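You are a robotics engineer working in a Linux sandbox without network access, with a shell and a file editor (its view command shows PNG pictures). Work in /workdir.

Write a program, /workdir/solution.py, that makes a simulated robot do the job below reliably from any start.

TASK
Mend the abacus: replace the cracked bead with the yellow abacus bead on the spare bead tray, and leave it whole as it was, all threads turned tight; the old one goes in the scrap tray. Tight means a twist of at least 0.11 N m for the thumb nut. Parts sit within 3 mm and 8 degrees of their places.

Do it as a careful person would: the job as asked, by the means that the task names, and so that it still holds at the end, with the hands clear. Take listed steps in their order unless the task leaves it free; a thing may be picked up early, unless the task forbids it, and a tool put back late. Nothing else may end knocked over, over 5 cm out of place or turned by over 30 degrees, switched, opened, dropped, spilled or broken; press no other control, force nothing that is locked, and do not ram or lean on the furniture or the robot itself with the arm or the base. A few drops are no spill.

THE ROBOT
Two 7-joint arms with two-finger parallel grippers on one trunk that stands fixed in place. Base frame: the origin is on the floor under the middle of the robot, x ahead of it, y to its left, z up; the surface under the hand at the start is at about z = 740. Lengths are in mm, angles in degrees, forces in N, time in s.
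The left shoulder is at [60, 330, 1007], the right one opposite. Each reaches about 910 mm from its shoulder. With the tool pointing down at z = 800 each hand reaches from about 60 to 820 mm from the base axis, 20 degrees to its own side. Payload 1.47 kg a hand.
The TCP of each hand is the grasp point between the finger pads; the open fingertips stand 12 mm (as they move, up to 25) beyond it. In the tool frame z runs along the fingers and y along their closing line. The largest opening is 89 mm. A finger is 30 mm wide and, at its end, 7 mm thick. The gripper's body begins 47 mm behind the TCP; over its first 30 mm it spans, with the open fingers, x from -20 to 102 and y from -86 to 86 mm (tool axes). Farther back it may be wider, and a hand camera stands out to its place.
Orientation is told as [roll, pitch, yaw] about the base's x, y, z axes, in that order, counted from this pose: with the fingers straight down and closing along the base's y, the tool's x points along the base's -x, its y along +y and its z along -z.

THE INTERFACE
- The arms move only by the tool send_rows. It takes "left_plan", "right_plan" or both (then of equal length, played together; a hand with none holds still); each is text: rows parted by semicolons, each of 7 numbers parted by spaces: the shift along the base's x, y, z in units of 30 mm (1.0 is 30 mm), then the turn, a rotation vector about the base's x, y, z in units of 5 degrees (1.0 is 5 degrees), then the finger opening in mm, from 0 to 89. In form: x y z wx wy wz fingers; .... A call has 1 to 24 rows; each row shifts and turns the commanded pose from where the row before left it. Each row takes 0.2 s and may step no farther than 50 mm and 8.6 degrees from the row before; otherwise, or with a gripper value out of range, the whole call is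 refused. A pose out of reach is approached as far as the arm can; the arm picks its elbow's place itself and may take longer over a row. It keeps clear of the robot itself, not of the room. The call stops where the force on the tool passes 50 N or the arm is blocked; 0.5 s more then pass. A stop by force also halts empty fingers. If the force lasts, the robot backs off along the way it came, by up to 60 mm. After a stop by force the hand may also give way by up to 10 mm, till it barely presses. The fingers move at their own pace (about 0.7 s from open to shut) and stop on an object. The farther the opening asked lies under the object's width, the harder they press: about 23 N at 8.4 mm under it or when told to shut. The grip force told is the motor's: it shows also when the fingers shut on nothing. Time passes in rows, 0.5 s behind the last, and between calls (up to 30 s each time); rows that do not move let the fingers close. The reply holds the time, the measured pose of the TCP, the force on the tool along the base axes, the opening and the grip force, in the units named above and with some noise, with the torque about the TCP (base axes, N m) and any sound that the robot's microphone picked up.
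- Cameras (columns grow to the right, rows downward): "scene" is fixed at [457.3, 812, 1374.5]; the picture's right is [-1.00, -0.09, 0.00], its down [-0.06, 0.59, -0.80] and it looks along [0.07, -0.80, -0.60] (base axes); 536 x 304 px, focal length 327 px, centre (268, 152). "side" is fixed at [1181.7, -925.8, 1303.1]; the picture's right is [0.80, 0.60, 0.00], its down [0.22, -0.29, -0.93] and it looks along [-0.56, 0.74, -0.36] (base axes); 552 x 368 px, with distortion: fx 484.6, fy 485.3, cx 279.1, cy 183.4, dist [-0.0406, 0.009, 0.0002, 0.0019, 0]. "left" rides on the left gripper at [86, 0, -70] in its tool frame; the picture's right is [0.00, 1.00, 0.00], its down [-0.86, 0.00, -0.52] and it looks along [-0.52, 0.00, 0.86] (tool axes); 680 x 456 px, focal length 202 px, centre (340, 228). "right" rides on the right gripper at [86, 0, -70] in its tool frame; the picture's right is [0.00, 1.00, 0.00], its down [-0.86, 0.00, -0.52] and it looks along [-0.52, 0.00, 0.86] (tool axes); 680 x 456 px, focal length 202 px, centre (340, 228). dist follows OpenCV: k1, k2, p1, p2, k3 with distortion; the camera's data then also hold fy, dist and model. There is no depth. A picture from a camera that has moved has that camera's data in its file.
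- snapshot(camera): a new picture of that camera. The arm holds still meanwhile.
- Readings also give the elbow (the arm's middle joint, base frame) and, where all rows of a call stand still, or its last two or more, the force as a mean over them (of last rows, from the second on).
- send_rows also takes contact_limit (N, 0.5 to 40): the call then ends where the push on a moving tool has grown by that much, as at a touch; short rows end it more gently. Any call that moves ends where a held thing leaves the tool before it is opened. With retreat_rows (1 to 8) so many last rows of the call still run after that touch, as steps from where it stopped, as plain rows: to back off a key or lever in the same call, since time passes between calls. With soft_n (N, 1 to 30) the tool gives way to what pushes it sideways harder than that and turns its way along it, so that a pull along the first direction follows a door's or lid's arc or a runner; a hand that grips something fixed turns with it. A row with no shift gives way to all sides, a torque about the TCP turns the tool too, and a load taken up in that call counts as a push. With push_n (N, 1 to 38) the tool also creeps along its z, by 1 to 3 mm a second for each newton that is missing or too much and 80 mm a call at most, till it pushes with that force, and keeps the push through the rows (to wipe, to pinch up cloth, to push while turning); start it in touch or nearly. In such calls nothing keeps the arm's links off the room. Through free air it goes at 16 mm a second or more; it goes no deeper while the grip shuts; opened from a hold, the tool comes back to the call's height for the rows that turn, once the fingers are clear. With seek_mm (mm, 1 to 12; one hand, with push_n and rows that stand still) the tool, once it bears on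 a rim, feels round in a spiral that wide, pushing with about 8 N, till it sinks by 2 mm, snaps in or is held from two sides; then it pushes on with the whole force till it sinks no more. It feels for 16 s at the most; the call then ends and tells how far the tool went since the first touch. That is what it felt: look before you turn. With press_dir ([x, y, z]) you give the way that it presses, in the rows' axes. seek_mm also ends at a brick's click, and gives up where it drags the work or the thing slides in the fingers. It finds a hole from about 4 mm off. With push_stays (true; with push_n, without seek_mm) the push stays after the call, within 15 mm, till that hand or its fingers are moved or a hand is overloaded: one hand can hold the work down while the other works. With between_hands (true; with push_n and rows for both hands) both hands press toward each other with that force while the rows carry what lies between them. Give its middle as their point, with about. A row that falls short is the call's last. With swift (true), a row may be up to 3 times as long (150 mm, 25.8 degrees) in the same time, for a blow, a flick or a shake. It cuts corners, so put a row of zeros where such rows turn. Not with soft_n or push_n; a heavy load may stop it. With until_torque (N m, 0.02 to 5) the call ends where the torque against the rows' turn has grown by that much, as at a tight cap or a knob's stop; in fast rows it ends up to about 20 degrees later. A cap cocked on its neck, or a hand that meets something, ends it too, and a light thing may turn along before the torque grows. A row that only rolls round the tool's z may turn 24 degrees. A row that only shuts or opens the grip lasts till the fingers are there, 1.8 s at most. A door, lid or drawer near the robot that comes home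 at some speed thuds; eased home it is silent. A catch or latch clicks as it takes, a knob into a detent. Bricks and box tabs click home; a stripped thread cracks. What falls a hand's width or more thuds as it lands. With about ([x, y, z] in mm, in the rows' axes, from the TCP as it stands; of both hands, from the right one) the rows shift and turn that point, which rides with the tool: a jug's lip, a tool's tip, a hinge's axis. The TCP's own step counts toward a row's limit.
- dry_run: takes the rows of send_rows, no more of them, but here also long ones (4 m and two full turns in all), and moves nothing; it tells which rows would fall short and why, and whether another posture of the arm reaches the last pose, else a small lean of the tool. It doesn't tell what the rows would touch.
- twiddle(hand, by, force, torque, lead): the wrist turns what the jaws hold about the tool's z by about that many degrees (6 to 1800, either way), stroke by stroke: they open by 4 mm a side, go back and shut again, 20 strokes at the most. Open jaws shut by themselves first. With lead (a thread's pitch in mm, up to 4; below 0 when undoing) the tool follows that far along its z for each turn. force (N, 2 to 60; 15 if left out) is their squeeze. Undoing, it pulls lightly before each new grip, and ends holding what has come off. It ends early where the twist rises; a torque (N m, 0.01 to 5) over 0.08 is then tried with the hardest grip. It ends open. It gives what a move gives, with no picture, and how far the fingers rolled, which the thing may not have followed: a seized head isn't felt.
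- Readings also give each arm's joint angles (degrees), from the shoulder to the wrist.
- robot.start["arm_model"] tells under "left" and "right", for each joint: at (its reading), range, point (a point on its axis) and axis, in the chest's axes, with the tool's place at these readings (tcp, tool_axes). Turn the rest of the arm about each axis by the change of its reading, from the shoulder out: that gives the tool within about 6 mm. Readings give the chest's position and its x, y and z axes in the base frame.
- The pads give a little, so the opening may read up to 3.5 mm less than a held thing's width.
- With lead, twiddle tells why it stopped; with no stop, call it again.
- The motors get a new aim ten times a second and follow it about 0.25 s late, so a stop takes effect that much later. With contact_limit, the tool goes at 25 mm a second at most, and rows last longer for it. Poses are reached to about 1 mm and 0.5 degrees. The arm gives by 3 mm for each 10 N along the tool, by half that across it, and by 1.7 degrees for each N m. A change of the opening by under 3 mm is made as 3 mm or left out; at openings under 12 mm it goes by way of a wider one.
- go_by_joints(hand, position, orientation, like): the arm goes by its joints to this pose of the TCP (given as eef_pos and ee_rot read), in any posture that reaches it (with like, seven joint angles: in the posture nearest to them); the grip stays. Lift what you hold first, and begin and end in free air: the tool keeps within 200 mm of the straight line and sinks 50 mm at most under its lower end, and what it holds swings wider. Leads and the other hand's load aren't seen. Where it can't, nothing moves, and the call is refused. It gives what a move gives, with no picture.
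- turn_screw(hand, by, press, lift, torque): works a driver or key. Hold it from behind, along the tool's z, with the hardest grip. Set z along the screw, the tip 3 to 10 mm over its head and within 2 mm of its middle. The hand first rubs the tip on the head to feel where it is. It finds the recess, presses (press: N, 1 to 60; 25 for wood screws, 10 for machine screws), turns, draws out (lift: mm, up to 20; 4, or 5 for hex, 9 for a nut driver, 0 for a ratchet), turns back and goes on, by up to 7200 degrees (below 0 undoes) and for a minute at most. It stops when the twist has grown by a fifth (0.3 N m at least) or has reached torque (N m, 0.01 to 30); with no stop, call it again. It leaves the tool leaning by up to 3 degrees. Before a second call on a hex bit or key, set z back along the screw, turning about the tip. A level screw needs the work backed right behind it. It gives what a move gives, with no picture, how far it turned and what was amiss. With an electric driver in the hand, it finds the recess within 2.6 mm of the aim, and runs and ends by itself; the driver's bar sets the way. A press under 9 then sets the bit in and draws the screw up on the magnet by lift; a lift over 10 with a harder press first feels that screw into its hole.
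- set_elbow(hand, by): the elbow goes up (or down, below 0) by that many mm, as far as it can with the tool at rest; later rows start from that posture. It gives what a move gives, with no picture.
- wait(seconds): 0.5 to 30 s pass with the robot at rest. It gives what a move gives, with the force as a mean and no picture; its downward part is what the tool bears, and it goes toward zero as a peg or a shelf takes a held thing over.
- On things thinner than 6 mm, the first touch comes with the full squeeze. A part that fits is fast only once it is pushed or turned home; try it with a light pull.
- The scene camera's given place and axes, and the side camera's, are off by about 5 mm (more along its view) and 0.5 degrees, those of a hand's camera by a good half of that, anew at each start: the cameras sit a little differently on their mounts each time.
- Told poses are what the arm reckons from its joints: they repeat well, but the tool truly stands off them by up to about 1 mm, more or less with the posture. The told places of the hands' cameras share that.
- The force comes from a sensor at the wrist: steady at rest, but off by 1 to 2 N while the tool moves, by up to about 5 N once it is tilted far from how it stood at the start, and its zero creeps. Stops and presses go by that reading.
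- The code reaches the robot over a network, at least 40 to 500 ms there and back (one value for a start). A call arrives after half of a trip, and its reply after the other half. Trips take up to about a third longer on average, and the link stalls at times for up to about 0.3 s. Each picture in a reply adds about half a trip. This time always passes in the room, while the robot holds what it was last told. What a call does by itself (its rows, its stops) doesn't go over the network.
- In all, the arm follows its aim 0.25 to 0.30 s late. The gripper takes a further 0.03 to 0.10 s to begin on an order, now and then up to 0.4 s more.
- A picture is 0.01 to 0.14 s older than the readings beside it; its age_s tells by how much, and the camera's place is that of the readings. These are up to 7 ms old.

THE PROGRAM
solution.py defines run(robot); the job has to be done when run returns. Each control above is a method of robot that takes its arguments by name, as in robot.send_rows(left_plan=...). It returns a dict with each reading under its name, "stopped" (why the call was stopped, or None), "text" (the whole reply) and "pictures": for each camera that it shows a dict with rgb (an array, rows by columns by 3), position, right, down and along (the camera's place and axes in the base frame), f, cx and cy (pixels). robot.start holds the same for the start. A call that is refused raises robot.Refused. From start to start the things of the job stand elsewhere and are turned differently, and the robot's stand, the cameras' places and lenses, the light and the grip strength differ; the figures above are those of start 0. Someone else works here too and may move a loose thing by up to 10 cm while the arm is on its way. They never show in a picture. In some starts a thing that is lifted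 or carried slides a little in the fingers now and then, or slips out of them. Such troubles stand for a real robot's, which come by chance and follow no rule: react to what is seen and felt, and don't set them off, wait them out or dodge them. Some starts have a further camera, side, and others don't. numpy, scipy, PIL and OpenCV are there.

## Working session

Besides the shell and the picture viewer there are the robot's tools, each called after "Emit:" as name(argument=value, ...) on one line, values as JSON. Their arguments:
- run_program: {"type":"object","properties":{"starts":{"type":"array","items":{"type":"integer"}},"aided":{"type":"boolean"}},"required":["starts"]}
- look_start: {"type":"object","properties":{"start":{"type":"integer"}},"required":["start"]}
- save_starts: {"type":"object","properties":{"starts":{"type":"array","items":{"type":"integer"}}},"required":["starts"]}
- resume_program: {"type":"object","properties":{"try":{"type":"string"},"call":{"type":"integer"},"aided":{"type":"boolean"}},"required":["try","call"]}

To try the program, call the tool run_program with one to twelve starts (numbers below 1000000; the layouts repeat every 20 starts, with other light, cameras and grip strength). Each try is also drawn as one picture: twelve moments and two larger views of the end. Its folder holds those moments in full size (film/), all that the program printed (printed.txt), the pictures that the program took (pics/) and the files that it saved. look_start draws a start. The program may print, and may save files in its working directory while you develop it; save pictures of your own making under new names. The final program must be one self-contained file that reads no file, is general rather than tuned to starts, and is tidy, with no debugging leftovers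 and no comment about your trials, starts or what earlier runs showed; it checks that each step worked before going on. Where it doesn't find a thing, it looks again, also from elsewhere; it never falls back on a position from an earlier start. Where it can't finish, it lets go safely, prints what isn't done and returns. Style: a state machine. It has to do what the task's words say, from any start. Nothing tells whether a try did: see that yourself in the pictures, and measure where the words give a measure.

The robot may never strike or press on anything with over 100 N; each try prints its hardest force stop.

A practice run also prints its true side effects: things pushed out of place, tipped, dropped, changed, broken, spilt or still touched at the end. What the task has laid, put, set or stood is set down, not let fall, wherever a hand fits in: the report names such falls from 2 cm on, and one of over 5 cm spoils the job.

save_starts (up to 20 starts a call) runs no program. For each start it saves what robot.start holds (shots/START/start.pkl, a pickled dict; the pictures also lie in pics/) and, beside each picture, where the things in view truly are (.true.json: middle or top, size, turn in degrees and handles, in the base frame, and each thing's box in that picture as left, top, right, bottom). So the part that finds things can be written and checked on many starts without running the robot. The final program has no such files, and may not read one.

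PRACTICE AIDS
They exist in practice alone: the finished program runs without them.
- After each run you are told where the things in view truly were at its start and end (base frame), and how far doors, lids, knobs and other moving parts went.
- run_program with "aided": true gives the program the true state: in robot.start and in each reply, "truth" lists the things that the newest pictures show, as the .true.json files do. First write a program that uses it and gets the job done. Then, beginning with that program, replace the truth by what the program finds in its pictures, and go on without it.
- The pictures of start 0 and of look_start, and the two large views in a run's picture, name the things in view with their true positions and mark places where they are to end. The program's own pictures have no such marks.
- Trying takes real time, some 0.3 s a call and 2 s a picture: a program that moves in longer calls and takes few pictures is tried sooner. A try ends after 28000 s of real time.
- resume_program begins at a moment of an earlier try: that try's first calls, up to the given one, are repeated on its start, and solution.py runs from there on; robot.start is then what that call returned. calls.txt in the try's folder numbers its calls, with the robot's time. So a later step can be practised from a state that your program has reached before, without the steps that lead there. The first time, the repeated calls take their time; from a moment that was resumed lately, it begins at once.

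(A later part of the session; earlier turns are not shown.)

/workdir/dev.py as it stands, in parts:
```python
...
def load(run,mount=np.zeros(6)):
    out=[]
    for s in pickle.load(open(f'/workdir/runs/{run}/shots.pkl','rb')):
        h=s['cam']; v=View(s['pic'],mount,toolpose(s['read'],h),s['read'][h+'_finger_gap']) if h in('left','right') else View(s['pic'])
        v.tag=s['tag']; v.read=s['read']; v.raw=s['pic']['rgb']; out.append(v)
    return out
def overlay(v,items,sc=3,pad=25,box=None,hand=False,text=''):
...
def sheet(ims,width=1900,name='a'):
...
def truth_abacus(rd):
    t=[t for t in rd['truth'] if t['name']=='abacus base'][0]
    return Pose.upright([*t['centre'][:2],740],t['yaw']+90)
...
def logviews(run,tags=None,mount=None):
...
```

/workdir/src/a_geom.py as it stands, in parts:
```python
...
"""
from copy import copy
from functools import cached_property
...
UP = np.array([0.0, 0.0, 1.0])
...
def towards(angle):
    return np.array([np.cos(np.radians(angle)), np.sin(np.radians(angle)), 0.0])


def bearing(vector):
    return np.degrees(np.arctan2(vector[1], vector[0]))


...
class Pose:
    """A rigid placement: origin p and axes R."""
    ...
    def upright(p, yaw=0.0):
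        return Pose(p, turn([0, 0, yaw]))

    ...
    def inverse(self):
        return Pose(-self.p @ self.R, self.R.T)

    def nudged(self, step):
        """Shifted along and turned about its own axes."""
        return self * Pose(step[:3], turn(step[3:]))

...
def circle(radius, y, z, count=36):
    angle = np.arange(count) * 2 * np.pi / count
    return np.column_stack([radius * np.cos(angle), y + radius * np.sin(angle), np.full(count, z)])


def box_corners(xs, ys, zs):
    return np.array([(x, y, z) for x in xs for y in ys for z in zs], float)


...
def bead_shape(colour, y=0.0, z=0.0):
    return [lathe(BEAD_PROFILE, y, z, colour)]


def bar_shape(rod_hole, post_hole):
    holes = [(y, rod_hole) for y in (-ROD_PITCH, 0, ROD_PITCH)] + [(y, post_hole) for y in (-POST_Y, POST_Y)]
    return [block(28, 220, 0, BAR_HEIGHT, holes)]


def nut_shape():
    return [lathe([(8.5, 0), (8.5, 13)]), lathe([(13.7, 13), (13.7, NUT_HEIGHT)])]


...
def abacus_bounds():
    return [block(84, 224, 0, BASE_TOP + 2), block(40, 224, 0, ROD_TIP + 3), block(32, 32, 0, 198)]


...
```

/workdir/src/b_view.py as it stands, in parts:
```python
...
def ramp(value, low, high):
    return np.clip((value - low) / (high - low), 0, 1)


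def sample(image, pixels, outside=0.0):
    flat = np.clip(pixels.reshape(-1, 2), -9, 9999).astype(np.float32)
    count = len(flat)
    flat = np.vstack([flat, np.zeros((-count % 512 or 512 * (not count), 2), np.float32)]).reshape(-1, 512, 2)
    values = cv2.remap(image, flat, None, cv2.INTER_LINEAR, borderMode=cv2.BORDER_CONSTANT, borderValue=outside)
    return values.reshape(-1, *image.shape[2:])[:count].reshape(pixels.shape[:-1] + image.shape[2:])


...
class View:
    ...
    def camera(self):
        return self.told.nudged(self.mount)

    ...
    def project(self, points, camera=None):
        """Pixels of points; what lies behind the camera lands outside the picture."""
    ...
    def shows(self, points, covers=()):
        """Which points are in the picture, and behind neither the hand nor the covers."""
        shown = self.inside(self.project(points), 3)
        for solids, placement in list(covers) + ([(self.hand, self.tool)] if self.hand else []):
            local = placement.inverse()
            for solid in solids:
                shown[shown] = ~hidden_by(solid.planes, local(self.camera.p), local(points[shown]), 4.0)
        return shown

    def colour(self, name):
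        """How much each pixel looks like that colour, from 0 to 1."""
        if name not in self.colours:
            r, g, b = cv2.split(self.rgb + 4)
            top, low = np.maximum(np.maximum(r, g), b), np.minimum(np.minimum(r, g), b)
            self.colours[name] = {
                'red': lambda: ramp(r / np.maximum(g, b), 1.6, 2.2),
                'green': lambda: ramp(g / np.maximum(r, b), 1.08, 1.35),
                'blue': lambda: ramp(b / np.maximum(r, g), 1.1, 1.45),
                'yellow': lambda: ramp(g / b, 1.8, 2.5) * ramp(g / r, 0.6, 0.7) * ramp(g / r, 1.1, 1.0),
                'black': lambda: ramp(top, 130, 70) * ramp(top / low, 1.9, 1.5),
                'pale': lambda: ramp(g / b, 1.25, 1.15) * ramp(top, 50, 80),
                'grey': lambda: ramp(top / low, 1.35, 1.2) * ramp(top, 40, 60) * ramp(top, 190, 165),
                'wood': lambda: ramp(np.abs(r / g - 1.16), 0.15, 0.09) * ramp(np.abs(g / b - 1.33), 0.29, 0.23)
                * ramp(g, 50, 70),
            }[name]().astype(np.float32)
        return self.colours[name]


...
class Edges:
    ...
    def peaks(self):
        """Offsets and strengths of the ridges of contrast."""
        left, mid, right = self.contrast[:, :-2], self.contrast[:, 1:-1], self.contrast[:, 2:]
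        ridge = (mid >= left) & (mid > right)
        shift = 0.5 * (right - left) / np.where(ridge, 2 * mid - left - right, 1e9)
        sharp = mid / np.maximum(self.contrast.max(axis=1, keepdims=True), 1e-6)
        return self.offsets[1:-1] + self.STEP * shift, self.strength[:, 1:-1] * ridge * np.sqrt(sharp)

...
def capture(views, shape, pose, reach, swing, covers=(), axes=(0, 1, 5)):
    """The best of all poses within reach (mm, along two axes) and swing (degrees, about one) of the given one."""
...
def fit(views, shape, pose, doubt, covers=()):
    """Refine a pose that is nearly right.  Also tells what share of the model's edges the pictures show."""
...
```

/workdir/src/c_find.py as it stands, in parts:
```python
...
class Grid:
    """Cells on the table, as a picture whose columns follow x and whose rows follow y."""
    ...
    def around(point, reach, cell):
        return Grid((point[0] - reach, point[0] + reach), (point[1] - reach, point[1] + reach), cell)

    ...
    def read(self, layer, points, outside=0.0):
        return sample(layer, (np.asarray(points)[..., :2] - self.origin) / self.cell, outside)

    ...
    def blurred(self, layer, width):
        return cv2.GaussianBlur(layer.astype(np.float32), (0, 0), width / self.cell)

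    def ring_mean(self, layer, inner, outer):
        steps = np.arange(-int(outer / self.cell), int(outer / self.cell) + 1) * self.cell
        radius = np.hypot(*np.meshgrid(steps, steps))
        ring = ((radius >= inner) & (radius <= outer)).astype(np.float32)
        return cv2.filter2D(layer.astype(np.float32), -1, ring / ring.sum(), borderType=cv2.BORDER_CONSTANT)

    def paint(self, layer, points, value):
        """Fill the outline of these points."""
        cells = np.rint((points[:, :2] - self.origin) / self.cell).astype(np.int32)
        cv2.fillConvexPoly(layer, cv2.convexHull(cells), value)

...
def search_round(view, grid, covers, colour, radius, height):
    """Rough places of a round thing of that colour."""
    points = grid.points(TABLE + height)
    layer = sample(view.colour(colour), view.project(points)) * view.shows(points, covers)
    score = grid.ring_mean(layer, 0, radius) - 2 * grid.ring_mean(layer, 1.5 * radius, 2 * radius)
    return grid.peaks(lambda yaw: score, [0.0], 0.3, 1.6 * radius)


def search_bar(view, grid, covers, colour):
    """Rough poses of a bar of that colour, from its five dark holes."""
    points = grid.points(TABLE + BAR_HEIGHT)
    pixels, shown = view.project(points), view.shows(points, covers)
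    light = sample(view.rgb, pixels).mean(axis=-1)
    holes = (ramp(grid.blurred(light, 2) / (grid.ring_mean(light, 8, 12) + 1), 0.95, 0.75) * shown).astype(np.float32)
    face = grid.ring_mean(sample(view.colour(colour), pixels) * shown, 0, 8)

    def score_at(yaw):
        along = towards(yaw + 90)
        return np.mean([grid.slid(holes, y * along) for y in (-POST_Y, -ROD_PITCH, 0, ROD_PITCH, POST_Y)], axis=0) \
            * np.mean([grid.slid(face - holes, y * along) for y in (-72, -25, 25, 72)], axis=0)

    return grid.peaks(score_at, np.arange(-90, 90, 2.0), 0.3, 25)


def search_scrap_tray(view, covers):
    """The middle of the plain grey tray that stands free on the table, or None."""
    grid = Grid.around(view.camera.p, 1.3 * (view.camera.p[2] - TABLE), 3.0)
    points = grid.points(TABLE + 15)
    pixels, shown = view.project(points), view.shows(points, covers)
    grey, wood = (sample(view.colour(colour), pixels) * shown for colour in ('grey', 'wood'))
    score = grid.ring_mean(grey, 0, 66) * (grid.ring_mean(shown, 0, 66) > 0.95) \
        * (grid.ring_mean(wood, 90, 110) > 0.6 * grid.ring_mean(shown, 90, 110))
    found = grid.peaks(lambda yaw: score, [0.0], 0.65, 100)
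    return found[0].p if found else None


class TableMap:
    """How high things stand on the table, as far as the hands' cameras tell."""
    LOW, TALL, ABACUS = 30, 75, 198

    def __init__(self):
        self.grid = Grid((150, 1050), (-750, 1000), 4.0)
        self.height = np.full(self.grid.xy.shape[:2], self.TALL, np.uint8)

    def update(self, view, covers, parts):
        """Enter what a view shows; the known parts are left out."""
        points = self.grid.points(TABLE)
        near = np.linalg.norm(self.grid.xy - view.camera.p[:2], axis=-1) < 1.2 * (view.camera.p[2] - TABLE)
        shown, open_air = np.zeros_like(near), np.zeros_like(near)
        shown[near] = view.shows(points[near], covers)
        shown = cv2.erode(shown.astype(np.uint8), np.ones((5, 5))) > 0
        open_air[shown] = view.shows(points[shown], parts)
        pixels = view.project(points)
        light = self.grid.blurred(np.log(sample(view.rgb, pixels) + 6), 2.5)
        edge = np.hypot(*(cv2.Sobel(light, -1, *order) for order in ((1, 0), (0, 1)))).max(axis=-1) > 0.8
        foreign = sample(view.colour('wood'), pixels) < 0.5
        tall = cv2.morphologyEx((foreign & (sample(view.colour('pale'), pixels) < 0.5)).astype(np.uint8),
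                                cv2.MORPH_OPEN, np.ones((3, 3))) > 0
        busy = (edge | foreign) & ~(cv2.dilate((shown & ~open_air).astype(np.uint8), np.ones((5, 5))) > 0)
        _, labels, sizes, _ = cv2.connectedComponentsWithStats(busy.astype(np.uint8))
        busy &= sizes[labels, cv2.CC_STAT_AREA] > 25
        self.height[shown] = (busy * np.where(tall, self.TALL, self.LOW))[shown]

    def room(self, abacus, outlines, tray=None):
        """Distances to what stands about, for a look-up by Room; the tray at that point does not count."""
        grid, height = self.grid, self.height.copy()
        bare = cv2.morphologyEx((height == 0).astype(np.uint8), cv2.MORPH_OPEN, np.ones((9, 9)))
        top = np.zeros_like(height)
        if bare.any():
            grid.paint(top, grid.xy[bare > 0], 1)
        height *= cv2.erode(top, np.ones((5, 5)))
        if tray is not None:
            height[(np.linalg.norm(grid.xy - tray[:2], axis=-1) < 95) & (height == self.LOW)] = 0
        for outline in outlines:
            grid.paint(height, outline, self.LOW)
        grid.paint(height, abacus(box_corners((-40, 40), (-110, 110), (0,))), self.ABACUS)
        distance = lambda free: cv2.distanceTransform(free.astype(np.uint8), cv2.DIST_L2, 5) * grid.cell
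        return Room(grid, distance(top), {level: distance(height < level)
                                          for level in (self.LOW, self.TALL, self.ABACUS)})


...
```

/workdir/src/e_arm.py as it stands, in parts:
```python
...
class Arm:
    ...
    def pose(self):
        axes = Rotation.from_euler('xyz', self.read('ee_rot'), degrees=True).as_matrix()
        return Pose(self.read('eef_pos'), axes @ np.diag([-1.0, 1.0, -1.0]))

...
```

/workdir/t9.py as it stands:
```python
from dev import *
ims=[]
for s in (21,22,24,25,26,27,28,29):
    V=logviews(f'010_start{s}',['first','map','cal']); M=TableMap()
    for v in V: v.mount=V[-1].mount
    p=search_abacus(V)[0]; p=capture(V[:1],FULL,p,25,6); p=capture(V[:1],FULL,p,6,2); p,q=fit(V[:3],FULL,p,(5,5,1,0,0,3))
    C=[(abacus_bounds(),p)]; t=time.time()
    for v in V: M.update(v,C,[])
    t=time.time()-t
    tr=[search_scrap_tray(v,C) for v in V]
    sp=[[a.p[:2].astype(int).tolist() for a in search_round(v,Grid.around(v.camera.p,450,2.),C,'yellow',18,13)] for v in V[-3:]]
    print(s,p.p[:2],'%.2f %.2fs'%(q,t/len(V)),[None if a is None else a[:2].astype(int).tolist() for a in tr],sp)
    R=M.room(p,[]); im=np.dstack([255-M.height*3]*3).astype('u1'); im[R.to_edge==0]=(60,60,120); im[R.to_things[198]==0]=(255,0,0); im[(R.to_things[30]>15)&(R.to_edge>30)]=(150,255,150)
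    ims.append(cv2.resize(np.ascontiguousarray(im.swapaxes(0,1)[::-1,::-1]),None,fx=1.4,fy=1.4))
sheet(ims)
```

View /workdir/v/a.png

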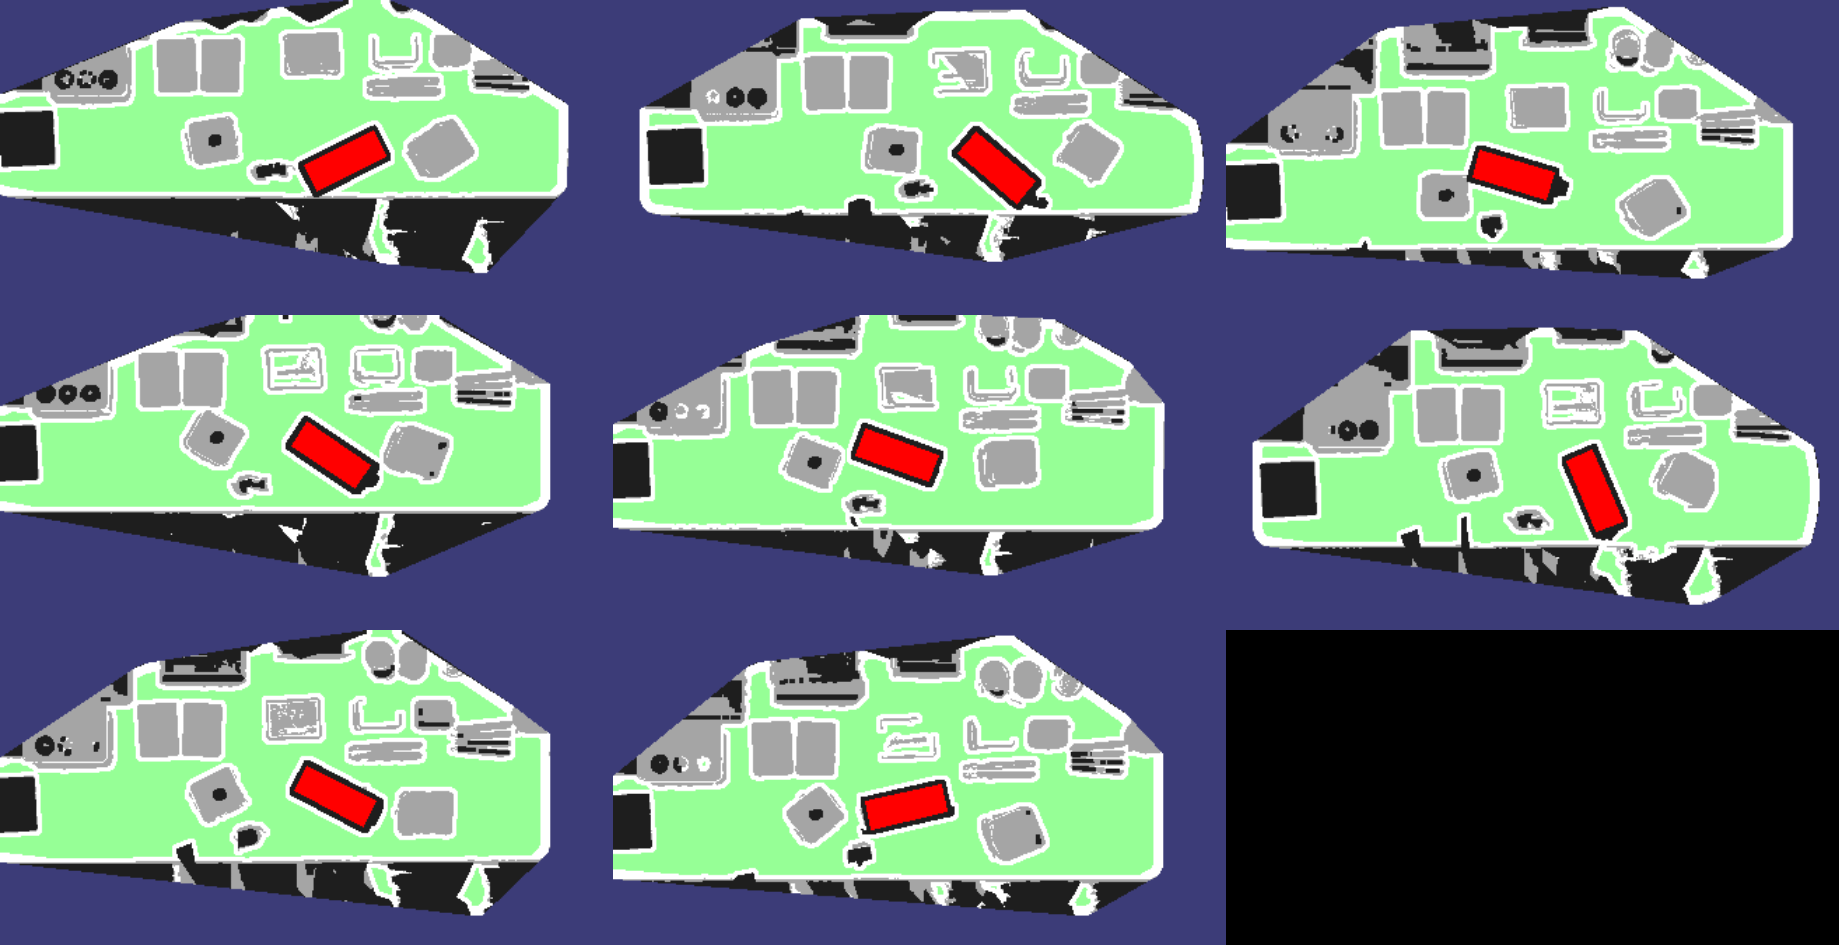

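```bash
cd /workdir && python3 - <<'E'
c=open('src/c_find.py').read()
i=c.index('def search_scrap_tray'); j=c.index('class TableMap')
c=c[:i]+'''def search_scrap_tray(view, covers):
    """The middle of the grey tray with dark walls that stands free on the table, or None."""
    grid = Grid.around(view.camera.p, 1.1 * (view.camera.p[2] - TABLE), 3.0)
    points = grid.points(TABLE + 15)
    pixels, shown = view.project(points), view.shows(points, covers)
    grey, wood = (sample(view.colour(colour), pixels) * shown for colour in ('grey', 'wood'))
    walls = grid.ring_mean(grey * (sample(view.rgb, pixels).max(axis=-1) < 125), 40, 75) > 0.08
    free = grid.ring_mean(wood, 90, 110) > 0.55 * grid.ring_mean(shown, 90, 110)
    score = grid.ring_mean(grey, 0, 66) * walls * free
    found = [pose.p for pose in grid.peaks(lambda yaw: score, [0.0], 0.7, 100)
             if grid.read(grid.ring_mean(shown, 0, 80), pose.p) > 0.97]
    return found[0] if found else None


'''+c[j:]
c=c.replace("[0.0], 0.3, 1.6 * radius)","[0.0], 0.45, 1.6 * radius)")
c=c.replace('''self.TALL, np.uint8)
''','''self.TALL, np.uint8)
        self.votes_for_table = np.zeros(self.height.shape)
''')
c=c.replace('''        self.height[shown] = (busy * np.where(tall, self.TALL, self.LOW))[shown]
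''','''        self.height[shown] = (busy * np.where(tall, self.TALL, self.LOW))[shown]
        self.votes_for_table[shown] += np.where(busy, -2, 1)[shown]

    def table_top(self):
        """The outline of the wide stretches of bare wood."""
        bare = cv2.morphologyEx((self.votes_for_table > 0).astype(np.uint8), cv2.MORPH_OPEN, np.ones((13, 13)))
        _, labels, sizes, _ = cv2.connectedComponentsWithStats(bare)
        wide = (bare > 0) & (sizes[labels, cv2.CC_STAT_AREA] > 1500)
        top = np.zeros_like(self.height)
        if wide.any():
            self.grid.paint(top, self.grid.xy[wide], 1)
        return top
''')
i=c.index('        grid, height = self.grid, self.height.copy()'); j=c.index('        if tray is not None')
c=c[:i]+'''        grid, top = self.grid, self.table_top()
        height = self.height * cv2.erode(top, np.ones((5, 5)))
'''+c[j:]
open('src/c_find.py','w').write(c)
b=open('src/b_view.py').read()
b=b.replace("local(points[shown]), 4.0)","local(points[shown]), margin)").replace('''        for solids, placement in list(covers) + ([(self.hand, self.tool)] if self.hand else []):
            local = placement.inverse()
''','''        for solids, placement in list(covers) + ([(self.hand, self.tool)] if self.hand else []):
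            local, margin = placement.inverse(), 7.0 if solids is self.hand else 4.0
''')
open('src/b_view.py','w').write(b)
E
cat > src/d_parts.py <<'E'


# ---------------------------------------------------------------- the parts

class Place(Enum):
    ABACUS, HAND, TABLE, SCRAP_TRAY, UNKNOWN = range(5)


class Part:
    """A loose part.  Its frame has the origin in the middle of its foot; the fingers close along its x."""
    tilt, setback = 0.0, 0.0
    turns = (90, -90)

    def __init__(self, name, shape, colour, y, z):
        self.name, self.shape, self.colour = name, shape, colour
        self.seat = np.array([0.0, y, z])
        self.place = Place.ABACUS
        self.pose = None
        self.in_hand = None
        self.spot = None

    def tcp(self, foot, heading):
        """Where the TCP has to be to grip it."""
        return foot + self.rise * UP - self.setback * towards(heading)

    def outline(self, pose):
        """The room that it takes on the table."""
        return pose(circle(26, 0, 0, 12))

    def headings(self, pose):
        """The headings with which it can be taken from the table."""
        return np.arange(-180.0, 180.0, 15.0)


class Nut(Part):
    width, opening, rise = 27.6, 44.0, 31.0
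    swing = 0

    def search(self, view, grid, covers):
        return search_round(view, grid, covers, self.colour, 14, 19)


class Bead(Part):
    width, opening, rise = 35.0, 52.0, 28.0
    swing = 0

    def search(self, view, grid, covers):
        return search_round(view, grid, covers, self.colour, 18, 9)


class LowBead(Bead):
    """It sits so far down its rod that the hand has to lean, with the fingers between the neighbouring beads."""
    tilt, setback, rise = 35.0, 4.6, 31.1
    turns = (0, 180)


class Bar(Part):
    width, opening, rise = 28.0, 46.0, 27.0
    swing = 4

    def search(self, view, grid, covers):
        return search_bar(view, grid, covers, self.colour)

    def outline(self, pose):
        return pose(np.vstack([box_corners((-14, 14), (-110, 110), (0,)), box_corners((-32, 32), (-16, 16), (0,))]))

    def headings(self, pose):
        return pose.yaw + np.array(self.turns)
E
sed -i 's/^from copy import copy/from collections import Counter\nfrom copy import copy\nfrom enum import Enum/' src/a_geom.py
python3 t9.py | cut -c1-260
cat > t10.py <<'E'
from dev import *
V=load('008_start10',np.array([-0.2,.35,.16,.24,-.26,.04]))
P=dict(nut=Nut('nut',nut_shape(),'black',0,170),rail=Bar('rail',bar_shape(3.6,3.6),'wood',0,158),beam=Bar('beam',bar_shape(4.3,7),'pale',0,114),red=Bead('red',bead_shape('red'),'red',0,126),yel=LowBead('y',bead_shape('yellow'),'yellow',0,78))
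A=truth_abacus(V[11].read)
for i in(11,17,23,35,41,42,49,50,51):
    v=V[i]; print(i,v.tag,v.tool.p)
    g=Grid.around(v.camera.p,300,2.)
    for n,p in P.items():
        t=time.time(); c=p.search(v,g,[(abacus_bounds(),A)]); o=''
        for q in c:
            q2=capture([v],p.shape,q,6,p.swing); q2,s=fit([v],p.shape,q2,(3,3,.5,0,0,p.swing))
            o+=' | %.1f %.1f %.1f y%.1f s%.2f'%(*q2.p,q2.yaw,s)
        if o: print('   ',n,'%.1fs'%(time.time()-t),o)
print([(t['name'][:12],t['centre'],t['yaw']) for t in V[50].read['truth'] if t['centre'][2]<760])
E
python3 t10.py
```

```text
21 [587.11  14.94] 0.91 0.08s [[617, -251], [620, -251], [620, -250], None, None, [621, -248], None, None, None] [[[645, 393]], [[644, 392], [810, 812]], [[642, 392]]]
22 [569.6  -95.55] 0.89 0.07s [[609, -354], [612, -355], [609, -355], [608, -353], None, [610, -353], None, None, None] [[[618, 203]], [[617, 203], [761, 711]], [[617, 203], [761, 589]]]
24 [548.27 178.65] 0.90 0.08s [None, None, None, None, None, None, [456, -215], None, [914, 428]] [[[491, 375]], [[491, 376], [661, 810], [659, 750]], []]
25 [646.63  54.29] 0.89 0.08s [[645, -188], None, [648, -187], None, None, [649, -183], None, None, None] [[[692, 387]], [[692, 389], [812, 739], [812, 799]], [[692, 387], [812, 859]]]
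26 [647.41 188.24] 0.90 0.09s [[618, -127], None, [618, -128], None, None, None, [622, -125], None, None] [[[626, 433]], [[624, 430], [762, 802]], [[624, 429]]]
27 [545.37 -53.56] 0.90 0.08s [[571, -307], [578, -313], [573, -309], [570, -308], None, [571, -307], None, None, None] [[[586, 300]], [[586, 300], [710, 710]], [[587, 300], [711, 590]]]
28 [572.47  41.33] 0.90 0.10s [[523, -208], None, [524, -211], None, None, None, None, None, None] [[[574, 381]], [[575, 380], [707, 804], [707, 742]], [[578, 381]]]
29 [542.56 161.82] 0.84 0.09s [[467, -144], None, [467, -144], None, None, None, [468, -141], None, [909, 475]] [[[522, 424]], [[521, 423], [661, 735], [661, 795]], [[659, 860]]]
11 nut parked [600.2 199.7 830.5]
    nut 0.1s  | 600.5 199.9 740.0 y0.0 s1.00
    rail 1.6s  | 577.4 296.3 740.0 y12.2 s0.20 | 596.9 330.0 740.0 y69.5 s0.13 | 537.2 208.6 740.0 y81.4 s0.15 | 577.8 254.8 740.0 y21.7 s0.13
    yel 0.1s  | 483.2 384.6 740.0 y0.0 s0.84
17 rail parked [469.4 530.  830.1]
    nut 0.1s  | 342.0 299.8 740.0 y0.0 s0.17
    rail 1.4s  | 470.1 530.2 740.0 y-90.6 s0.96 | 520.9 529.7 740.1 y-90.6 s0.73 | 427.0 530.6 740.0 y-90.6 s0.66 | 517.5 466.5 740.0 y31.9 s0.11
    beam 1.3s  | 437.0 356.5 740.0 y-15.7 s0.26
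    yel 0.1s  | 485.2 376.5 740.1 y0.0 s0.88
23 red0 parked [600.  270.1 829.4]
    nut 0.1s  | 600.0 200.1 740.0 y0.0 s0.93
    rail 1.3s  | 565.8 477.8 740.0 y-1.2 s0.24 | 518.9 528.8 740.0 y-90.3 s0.46 | 471.0 529.1 740.0 y-90.4 s0.83 | 524.5 450.1 740.0 y34.0 s0.14
    red 0.1s  | 600.5 270.2 740.0 y0.0 s0.98
35 red- parked [529.2 270.  830.2]
    nut 0.1s  | 599.6 200.1 740.0 y0.0 s1.00
    rail 1.3s  | 471.2 528.6 740.0 y-90.4 s0.70 | 565.4 228.2 740.0 y28.5 s0.12 | 542.7 258.6 740.0 y0.2 s0.18 | 546.9 309.6 740.0 y-8.3 s0.21
    red 0.1s  | 600.1 270.1 740.0 y0.0 s1.00 | 530.2 270.5 740.0 y0.0 s0.98 | 531.3 200.4 739.9 y0.0 s1.00
    yel 0.1s  | 484.4 382.9 740.0 y0.0 s1.00
41 beam parked [470.2 600.5 829.7]
    rail 1.6s  | 482.2 504.5 740.0 y2.7 s0.20 | 471.0 550.1 740.0 y-0.1 s0.11 | 538.3 582.1 740.0 y-41.7 s0.12 | 501.3 504.9 740.0 y-5.2 s0.20
    beam 1.5s  | 470.8 600.3 740.1 y-90.6 s0.81 | 423.0 600.8 740.1 y-90.6 s0.58 | 513.1 599.9 740.1 y-90.6 s0.65 | 498.7 454.8 740.0 y-7.7 s0.24
    yel 0.1s  | 485.1 375.3 740.0 y0.0 s0.64
42 cr pre [486.6  -5.5 966.3]
    nut 0.1s  | 600.2 199.2 740.0 y0.0 s0.92 | 569.5 -284.0 740.0 y0.0 s0.48
    rail 1.4s  | 698.9 -105.8 740.0 y-46.9 s0.29 | 699.6 -143.6 740.0 y-30.3 s0.25 | 682.5 -167.9 740.0 y37.2 s0.35 | 603.9 198.1 740.0 y49.9 s0.24
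    red 0.1s  | 530.4 270.1 740.0 y0.0 s1.00 | 600.7 269.9 740.0 y0.0 s1.00
49 cr parked [455.9 190.4 872.1]
    nut 0.1s  | 599.0 199.6 740.0 y0.0 s1.00
    rail 1.4s  | 556.3 228.9 740.0 y33.8 s0.19 | 604.6 192.9 740.0 y52.7 s0.17 | 582.3 253.4 740.0 y56.6 s0.21 | 528.3 274.4 740.0 y46.3 s0.24
    red 0.2s  | 529.5 270.4 740.0 y0.0 s1.00 | 599.9 270.0 740.0 y0.0 s1.00 | 531.0 199.9 740.0 y0.0 s1.00
    yel 0.1s  | 487.1 384.0 740.0 y0.0 s1.00 | 459.2 192.0 740.0 y0.0 s0.82
50 sp pre [482.5 381.7 871. ]
    nut 0.1s  | 599.3 200.3 740.0 y0.0 s0.95 | 788.7 588.0 740.0 y0.0 s0.50
    rail 1.6s  | 520.2 526.1 740.0 y65.9 s0.18 | 529.9 202.9 740.0 y-27.5 s0.22 | 648.6 205.3 740.0 y90.2 s0.15 | 564.4 529.4 740.0 y-90.4 s0.51
    beam 1.6s  | 470.9 600.2 740.0 y-90.5 s0.88 | 519.9 599.8 740.0 y-90.4 s0.60 | 571.9 621.3 740.0 y-68.5 s0.18 | 530.6 344.0 740.0 y-2.2 s0.19
    red 0.1s  | 599.8 270.5 740.0 y0.0 s1.00 | 529.4 271.0 740.0 y0.0 s1.00 | 530.7 200.6 740.0 y0.0 s1.00
    yel 0.1s  | 486.5 380.4 740.0 y0.0 s1.00 | 459.5 192.6 740.0 y0.0 s0.87
51 sp pre2 [482.4 380.9 796.6]
    nut 0.1s  | 599.0 200.4 740.0 y0.0 s0.97 | 687.1 623.3 740.0 y0.0 s0.10
    rail 1.5s  | 564.1 529.1 740.0 y-90.5 s0.50 | 548.9 261.0 740.0 y-56.7 s0.22 | 570.9 578.3 740.0 y-50.8 s0.10 | 555.5 245.8 740.0 y-65.7 s0.19
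    beam 1.4s  | 520.9 599.5 740.1 y-90.4 s0.62 | 471.1 599.9 740.0 y-90.4 s0.88 | 529.9 341.3 740.0 y-2.9 s0.26
    red 0.1s  | 599.7 270.5 740.0 y0.0 s1.00 | 529.3 271.0 740.0 y0.0 s1.00 | 530.7 200.8 740.0 y0.0 s1.00
    yel 0.1s  | 486.1 380.6 740.1 y0.0 s1.00 | 459.4 193.0 740.0 y0.0 s0.87
[('yellow abacu', [487.0, 381.0, 753.0], -104.0), ('abacus beam', [471.0, 601.0, 746.0], 0.0), ('red abacus b', [532.0, 200.0, 749.0], 0.0), ('red abacus b', [601.0, 271.0, 749.0], -1.0)]
```

```bash
cd /workdir && python3 - <<'E'
c=open('src/c_find.py').read()
c=c.replace('''    def ring_mean(self, layer, inner, outer):
        steps = np.arange(-int(outer / self.cell), int(outer / self.cell) + 1) * self.cell
        radius = np.hypot(*np.meshgrid(steps, steps))
        ring = ((radius >= inner) & (radius <= outer)).astype(np.float32)
''','''    def ring(self, inner, outer):
        steps = np.arange(-int(outer / self.cell), int(outer / self.cell) + 1) * self.cell
        radius = np.hypot(*np.meshgrid(steps, steps))
        return ((radius >= inner) & (radius <= outer)).astype(np.uint8)

    def ring_mean(self, layer, inner, outer):
        ring = self.ring(inner, outer).astype(np.float32)
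''')
c=c.replace('''    holes = (ramp(grid.blurred(light, 2) / (grid.ring_mean(light, 8, 12) + 1), 0.95, 0.75) * shown).astype(np.float32)
''','''    holes = grid.blurred(ramp(light / (cv2.erode(light, grid.ring(9, 11)) + 1), 0.97, 0.85) * shown, 1.2)
''')
c=c.replace("np.arange(-90, 90, 2.0), 0.3, 25)","np.arange(-90, 90, 2.5), 0.3, 25)")
c=c.replace('''    walls = grid.ring_mean(grey * (sample(view.rgb, pixels).max(axis=-1) < 125), 40, 75) > 0.08
    free = grid.ring_mean(wood, 90, 110) > 0.55 * grid.ring_mean(shown, 90, 110)
    score = grid.ring_mean(grey, 0, 66) * walls * free
''','''    light, wood_around = sample(view.rgb, pixels)[..., 1], grid.ring_mean(wood, 90, 110)
    dark = grid.ring_mean(light, 0, 60) * wood_around < grid.ring_mean(light * wood, 90, 110)
    free = wood_around > 0.55 * grid.ring_mean(shown, 90, 110)
    score = grid.ring_mean(grey, 0, 66) * dark * free
''').replace("of the grey tray with dark walls that","of the dark grey tray that")
open('src/c_find.py','w').write(c)
b=open('src/b_view.py').read()
b=b.replace('''                'grey': lambda''','''                'warm': lambda: ramp(g / b, 1.15, 1.25),
                'grey': lambda''')
open('src/b_view.py','w').write(b)
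E
python3 t9.py | cut -c30-150; sed -i "s/'wood',0,158/'warm',0,158/" t10.py; python3 t10.py | grep -v "nut 0\|red 0\|yel 0" | cut -c1-170
cat > t11.py <<'E'
from dev import *
V=load('008_start10',np.array([-0.2,.35,.16,.24,-.26,.04]))
P=dict(nut=Nut('nut',nut_shape(),'black',0,170),rail=Bar('rail',bar_shape(3.6,3.6),'warm',0,158),beam=Bar('beam',bar_shape(4.3,7),'pale',0,114),red=Bead('red',bead_shape('red'),'red',0,126),yel=LowBead('y',bead_shape('yellow'),'yellow',0,78))
ims=[]
for i,n in((9,'nut'),(10,'nut'),(15,'rail'),(16,'rail'),(21,'red'),(22,'red'),(27,'red'),(28,'red'),(33,'red'),(34,'red'),(39,'beam'),(40,'beam'),(47,'yel'),(48,'yel'),(53,'yel'),(54,'yel'),(55,'yel')):
    v=V[i]; p=P[n]; h=bearing(v.tool.R[:,1])+90
    q=Pose.upright(v.tool.p-p.tcp(np.zeros(3),h),h-90); o=''
    for d in ((0,0,0),(0,3,-4)):
        q1=q.nudged([*d,0,0,0])
        if d[1]: q1=capture([v],p.shape,q1,7,p.swing,axes=(1,2,3))
        q2,s=fit([v],p.shape,q1,(1,3,2,3,0,1 if p.swing else 0)); e=q.inverse()*q2
        o+=' | %s %s s%.2f'%(e.p.round(1),Rotation.from_matrix(e.R).as_rotvec(degrees=True).round(1),s)
    print(i,v.tag,'%.1f'%v.gap,o); ims.append(overlay(v,[(p.shape,q2)],3,12))
sheet([i for i in ims if i.shape[0]<400])
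E
python3 t11.py
```

```text
 [[617, -251], [620, -251], [620, -250], None, None, [621, -248], None, None, None] [[[645, 393]], [[644, 392], [810, 812
 [[609, -354], [612, -355], [609, -355], [608, -353], None, [610, -353], None, None, None] [[[618, 203]], [[617, 203], [7
 [None, None, None, None, None, None, [456, -215], None, [914, 428]] [[[491, 375]], [[491, 376], [661, 810], [659, 750]],
 [[645, -188], None, [648, -187], None, None, [649, -183], None, None, None] [[[692, 387]], [[692, 389], [812, 739], [812
 [[618, -127], None, [618, -128], None, None, None, [622, -125], None, None] [[[626, 433]], [[624, 430], [762, 802]], [[6
 [[571, -307], [578, -313], [573, -309], [570, -308], None, [571, -307], None, None, None] [[[586, 300]], [[586, 300], [7
 [[523, -208], None, [524, -211], None, None, None, None, None, None] [[[574, 381]], [[575, 380], [707, 804], [707, 742]]
 [[467, -144], None, [467, -144], None, None, None, [468, -141], None, [909, 475]] [[[522, 424]], [[521, 423], [661, 735]
11 nut parked [600.2 199.7 830.5]
    rail 0.9s  | 619.5 294.8 740.0 y-5.0 s0.08
17 rail parked [469.4 530.  830.1]
    rail 1.2s  | 470.1 530.2 740.0 y-90.6 s0.96 | 520.9 529.7 740.1 y-90.6 s0.73 | 421.0 530.7 740.1 y-90.6 s0.68 | 377.5 531.1 740.0 y-90.6 s0.54
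23 red0 parked [600.  270.1 829.4]
    rail 1.1s  | 518.9 528.8 740.0 y-90.3 s0.46 | 471.0 529.1 740.0 y-90.4 s0.83 | 566.5 528.6 740.0 y-90.3 s0.43 | 593.2 439.8 740.0 y19.8 s0.10
35 red- parked [529.2 270.  830.2]
    rail 1.2s  | 471.2 528.6 740.0 y-90.4 s0.70 | 421.9 528.8 740.1 y-90.4 s0.55 | 521.5 528.2 740.0 y-90.4 s0.61 | 566.0 233.0 740.0 y-42.5 s0.15
41 beam parked [470.2 600.5 829.7]
    rail 1.1s  | 520.4 530.2 740.0 y-90.6 s0.61 | 564.1 529.7 740.0 y-90.6 s0.58 | 469.9 530.7 740.0 y-90.6 s0.80
    beam 1.1s  | 470.8 600.3 740.1 y-90.6 s0.81 | 513.1 599.9 740.1 y-90.6 s0.65 | 420.2 600.8 740.1 y-90.6 s0.60
42 cr pre [486.6  -5.5 966.3]
49 cr parked [455.9 190.4 872.1]
    rail 1.0s  | 566.6 236.6 740.0 y-44.6 s0.20 | 584.4 349.7 740.0 y-35.0 s0.17 | 531.2 270.4 740.0 y-36.4 s0.22 | 595.7 204.7 740.0 y44.0 s0.16
50 sp pre [482.5 381.7 871. ]
    rail 1.3s  | 564.3 529.4 740.0 y-90.4 s0.51 | 564.0 234.0 740.0 y-41.3 s0.22 | 521.1 529.7 740.0 y-90.4 s0.67 | 534.9 461.1 740.0 y43.5 s0.10
    beam 1.2s  | 470.8 600.1 740.1 y-90.5 s0.88 | 519.9 599.8 740.0 y-90.4 s0.60
51 sp pre2 [482.4 380.9 796.6]
    rail 1.2s  | 564.2 529.1 740.0 y-90.5 s0.49 | 520.4 529.5 740.0 y-90.5 s0.65 | 602.4 266.6 740.0 y-8.4 s0.16 | 470.1 529.9 740.0 y-90.5 s0.91
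    beam 1.0s  | 471.1 599.9 740.0 y-90.4 s0.88
[('yellow abacu', [487.0, 381.0, 753.0], -104.0), ('abacus beam', [471.0, 601.0, 746.0], 0.0), ('red abacus b', [532.0, 200.0, 749.0], 0.0), ('red abacus b', [601.0, 271.
9 nut up 27.6  | [ 0.2  0.4 -0.1] [-0.2 -0.  -0. ] s0.70 | [ 0.2 -1.5 -2.6] [-0.3  0.   0. ] s0.55
10 nut low 27.6  | [-0.1  0.2 -0.9] [-0.2 -0.  -0. ] s0.88 | [-0.1 -1.  -2.2] [ 0.1  0.  -0. ] s0.86
15 rail up 28.3  | [ 0.8  0.1 -0.1] [ 0.   0.  -0.9] s0.94 | [-0.2 -0.3 -7.3] [-3.9 -0.  -0.2] s0.45
16 rail low 28.3  | [-0.5 -0.5 -0.1] [ 0.1  0.  -0.7] s0.93 | [-0.5 -0.5 -0.1] [ 0.1  0.  -0.7] s0.93
21 red0 up 34.3  | [ 0.7  0.8 -0.4] [-0. -0. -0.] s0.98 | [ 0.7 -0.3 -1.5] [-0.9 -0.  -0. ] s0.97
22 red0 low 34.3  | [-0.4  0.7 -0.7] [ 0.3 -0.  -0. ] s1.00 | [-0.4 -0.3 -1.7] [-0.6  0.   0. ] s1.00
27 red+ up 34.1  | [ 0.4  0.3 -0. ] [-0.3  0.   0. ] s0.93 | [0.4 0.4 0.1] [-0.2 -0.   0. ] s0.93
28 red+ low 34.1  | [-0.5  0.4 -0.1] [-0.2  0.   0. ] s1.00 | [-0.5 -0.3 -0.8] [-0.8  0.   0. ] s1.00
33 red- up 34.1  | [ 0.4 -0.  -0.1] [ 0. -0.  0.] s1.00 | [ 0.4 -0.8 -0.9] [-0.7  0.  -0. ] s1.00
34 red- low 34.1  | [-0.1 -0.2  0.1] [-0.2  0.   0. ] s1.00 | [-0.1 -1.  -0.7] [-0.9 -0.   0. ] s1.00
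39 beam up 28.1  | [ 0.7  0.7 -0.9] [ 0.1  0.  -0.7] s0.89 | [ 0.   2.2 -6.3] [-3.2 -0.  -0.2] s0.44
40 beam low 28.1  | [-0.4 -0.  -0.6] [-0.1  0.  -0.6] s0.91 | [-0.4 -0.  -0.6] [-0.1  0.  -0.6] s0.91
47 cr up 35.9  | [ 0.1 -0.3  0.1] [ 0.  0. -0.] s0.63 | [0.1 0.4 2.1] [-0. -0. -0.] s0.60
48 cr low 35.9  | [-0.2 -0.4  0.6] [ 0.1 -0.  -0. ] s0.74 | [-0.2 -0.4  1.1] [-0.  0. -0.] s0.74
53 sp grip 34.8  | [-0.   0.6  0.4] [-0.3  0.   0. ] s1.00 | [0.  0.8 1.1] [-0.2  0.   0. ] s1.00
54 sp up 34.8  | [-0.1  0.   0.3] [-0.1  0.   0. ] s1.00 | [-0.1  0.1  0.7] [-0.1  0.   0. ] s1.00
55 sp over 34.8  | [-0.   0.7  0.4] [-0.2  0.   0. ] s0.88 | [-0.   1.4  2.5] [ 0.  0. -0.] s0.80
```

View /workdir/v/a.png

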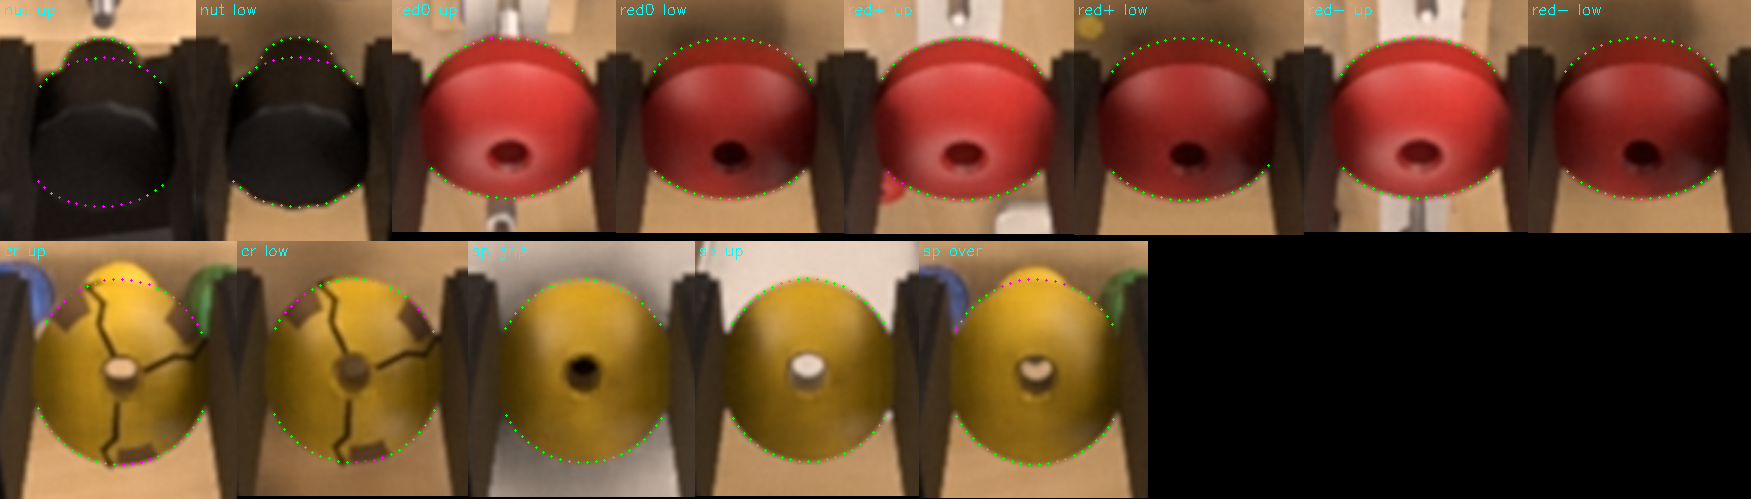

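```bash
cd /workdir && python3 -c "
from dev import *
ims=[]
for s,xy in((24,(914,428)),(29,(909,475))):
    V=logviews(f'010_start{s}',['first','map','cal']); v=V[-1]; g=Grid.around(xy,150,1.)
    px=v.project(g.points(755)); ims+=[sample(v.rgb,px).clip(0,255).astype('u1'),(255*sample(v.colour('grey'),px)).astype('u1'),(255*sample(v.colour('wood'),px)).astype('u1')]
sheet(ims)"
```

```text
(no output)
```

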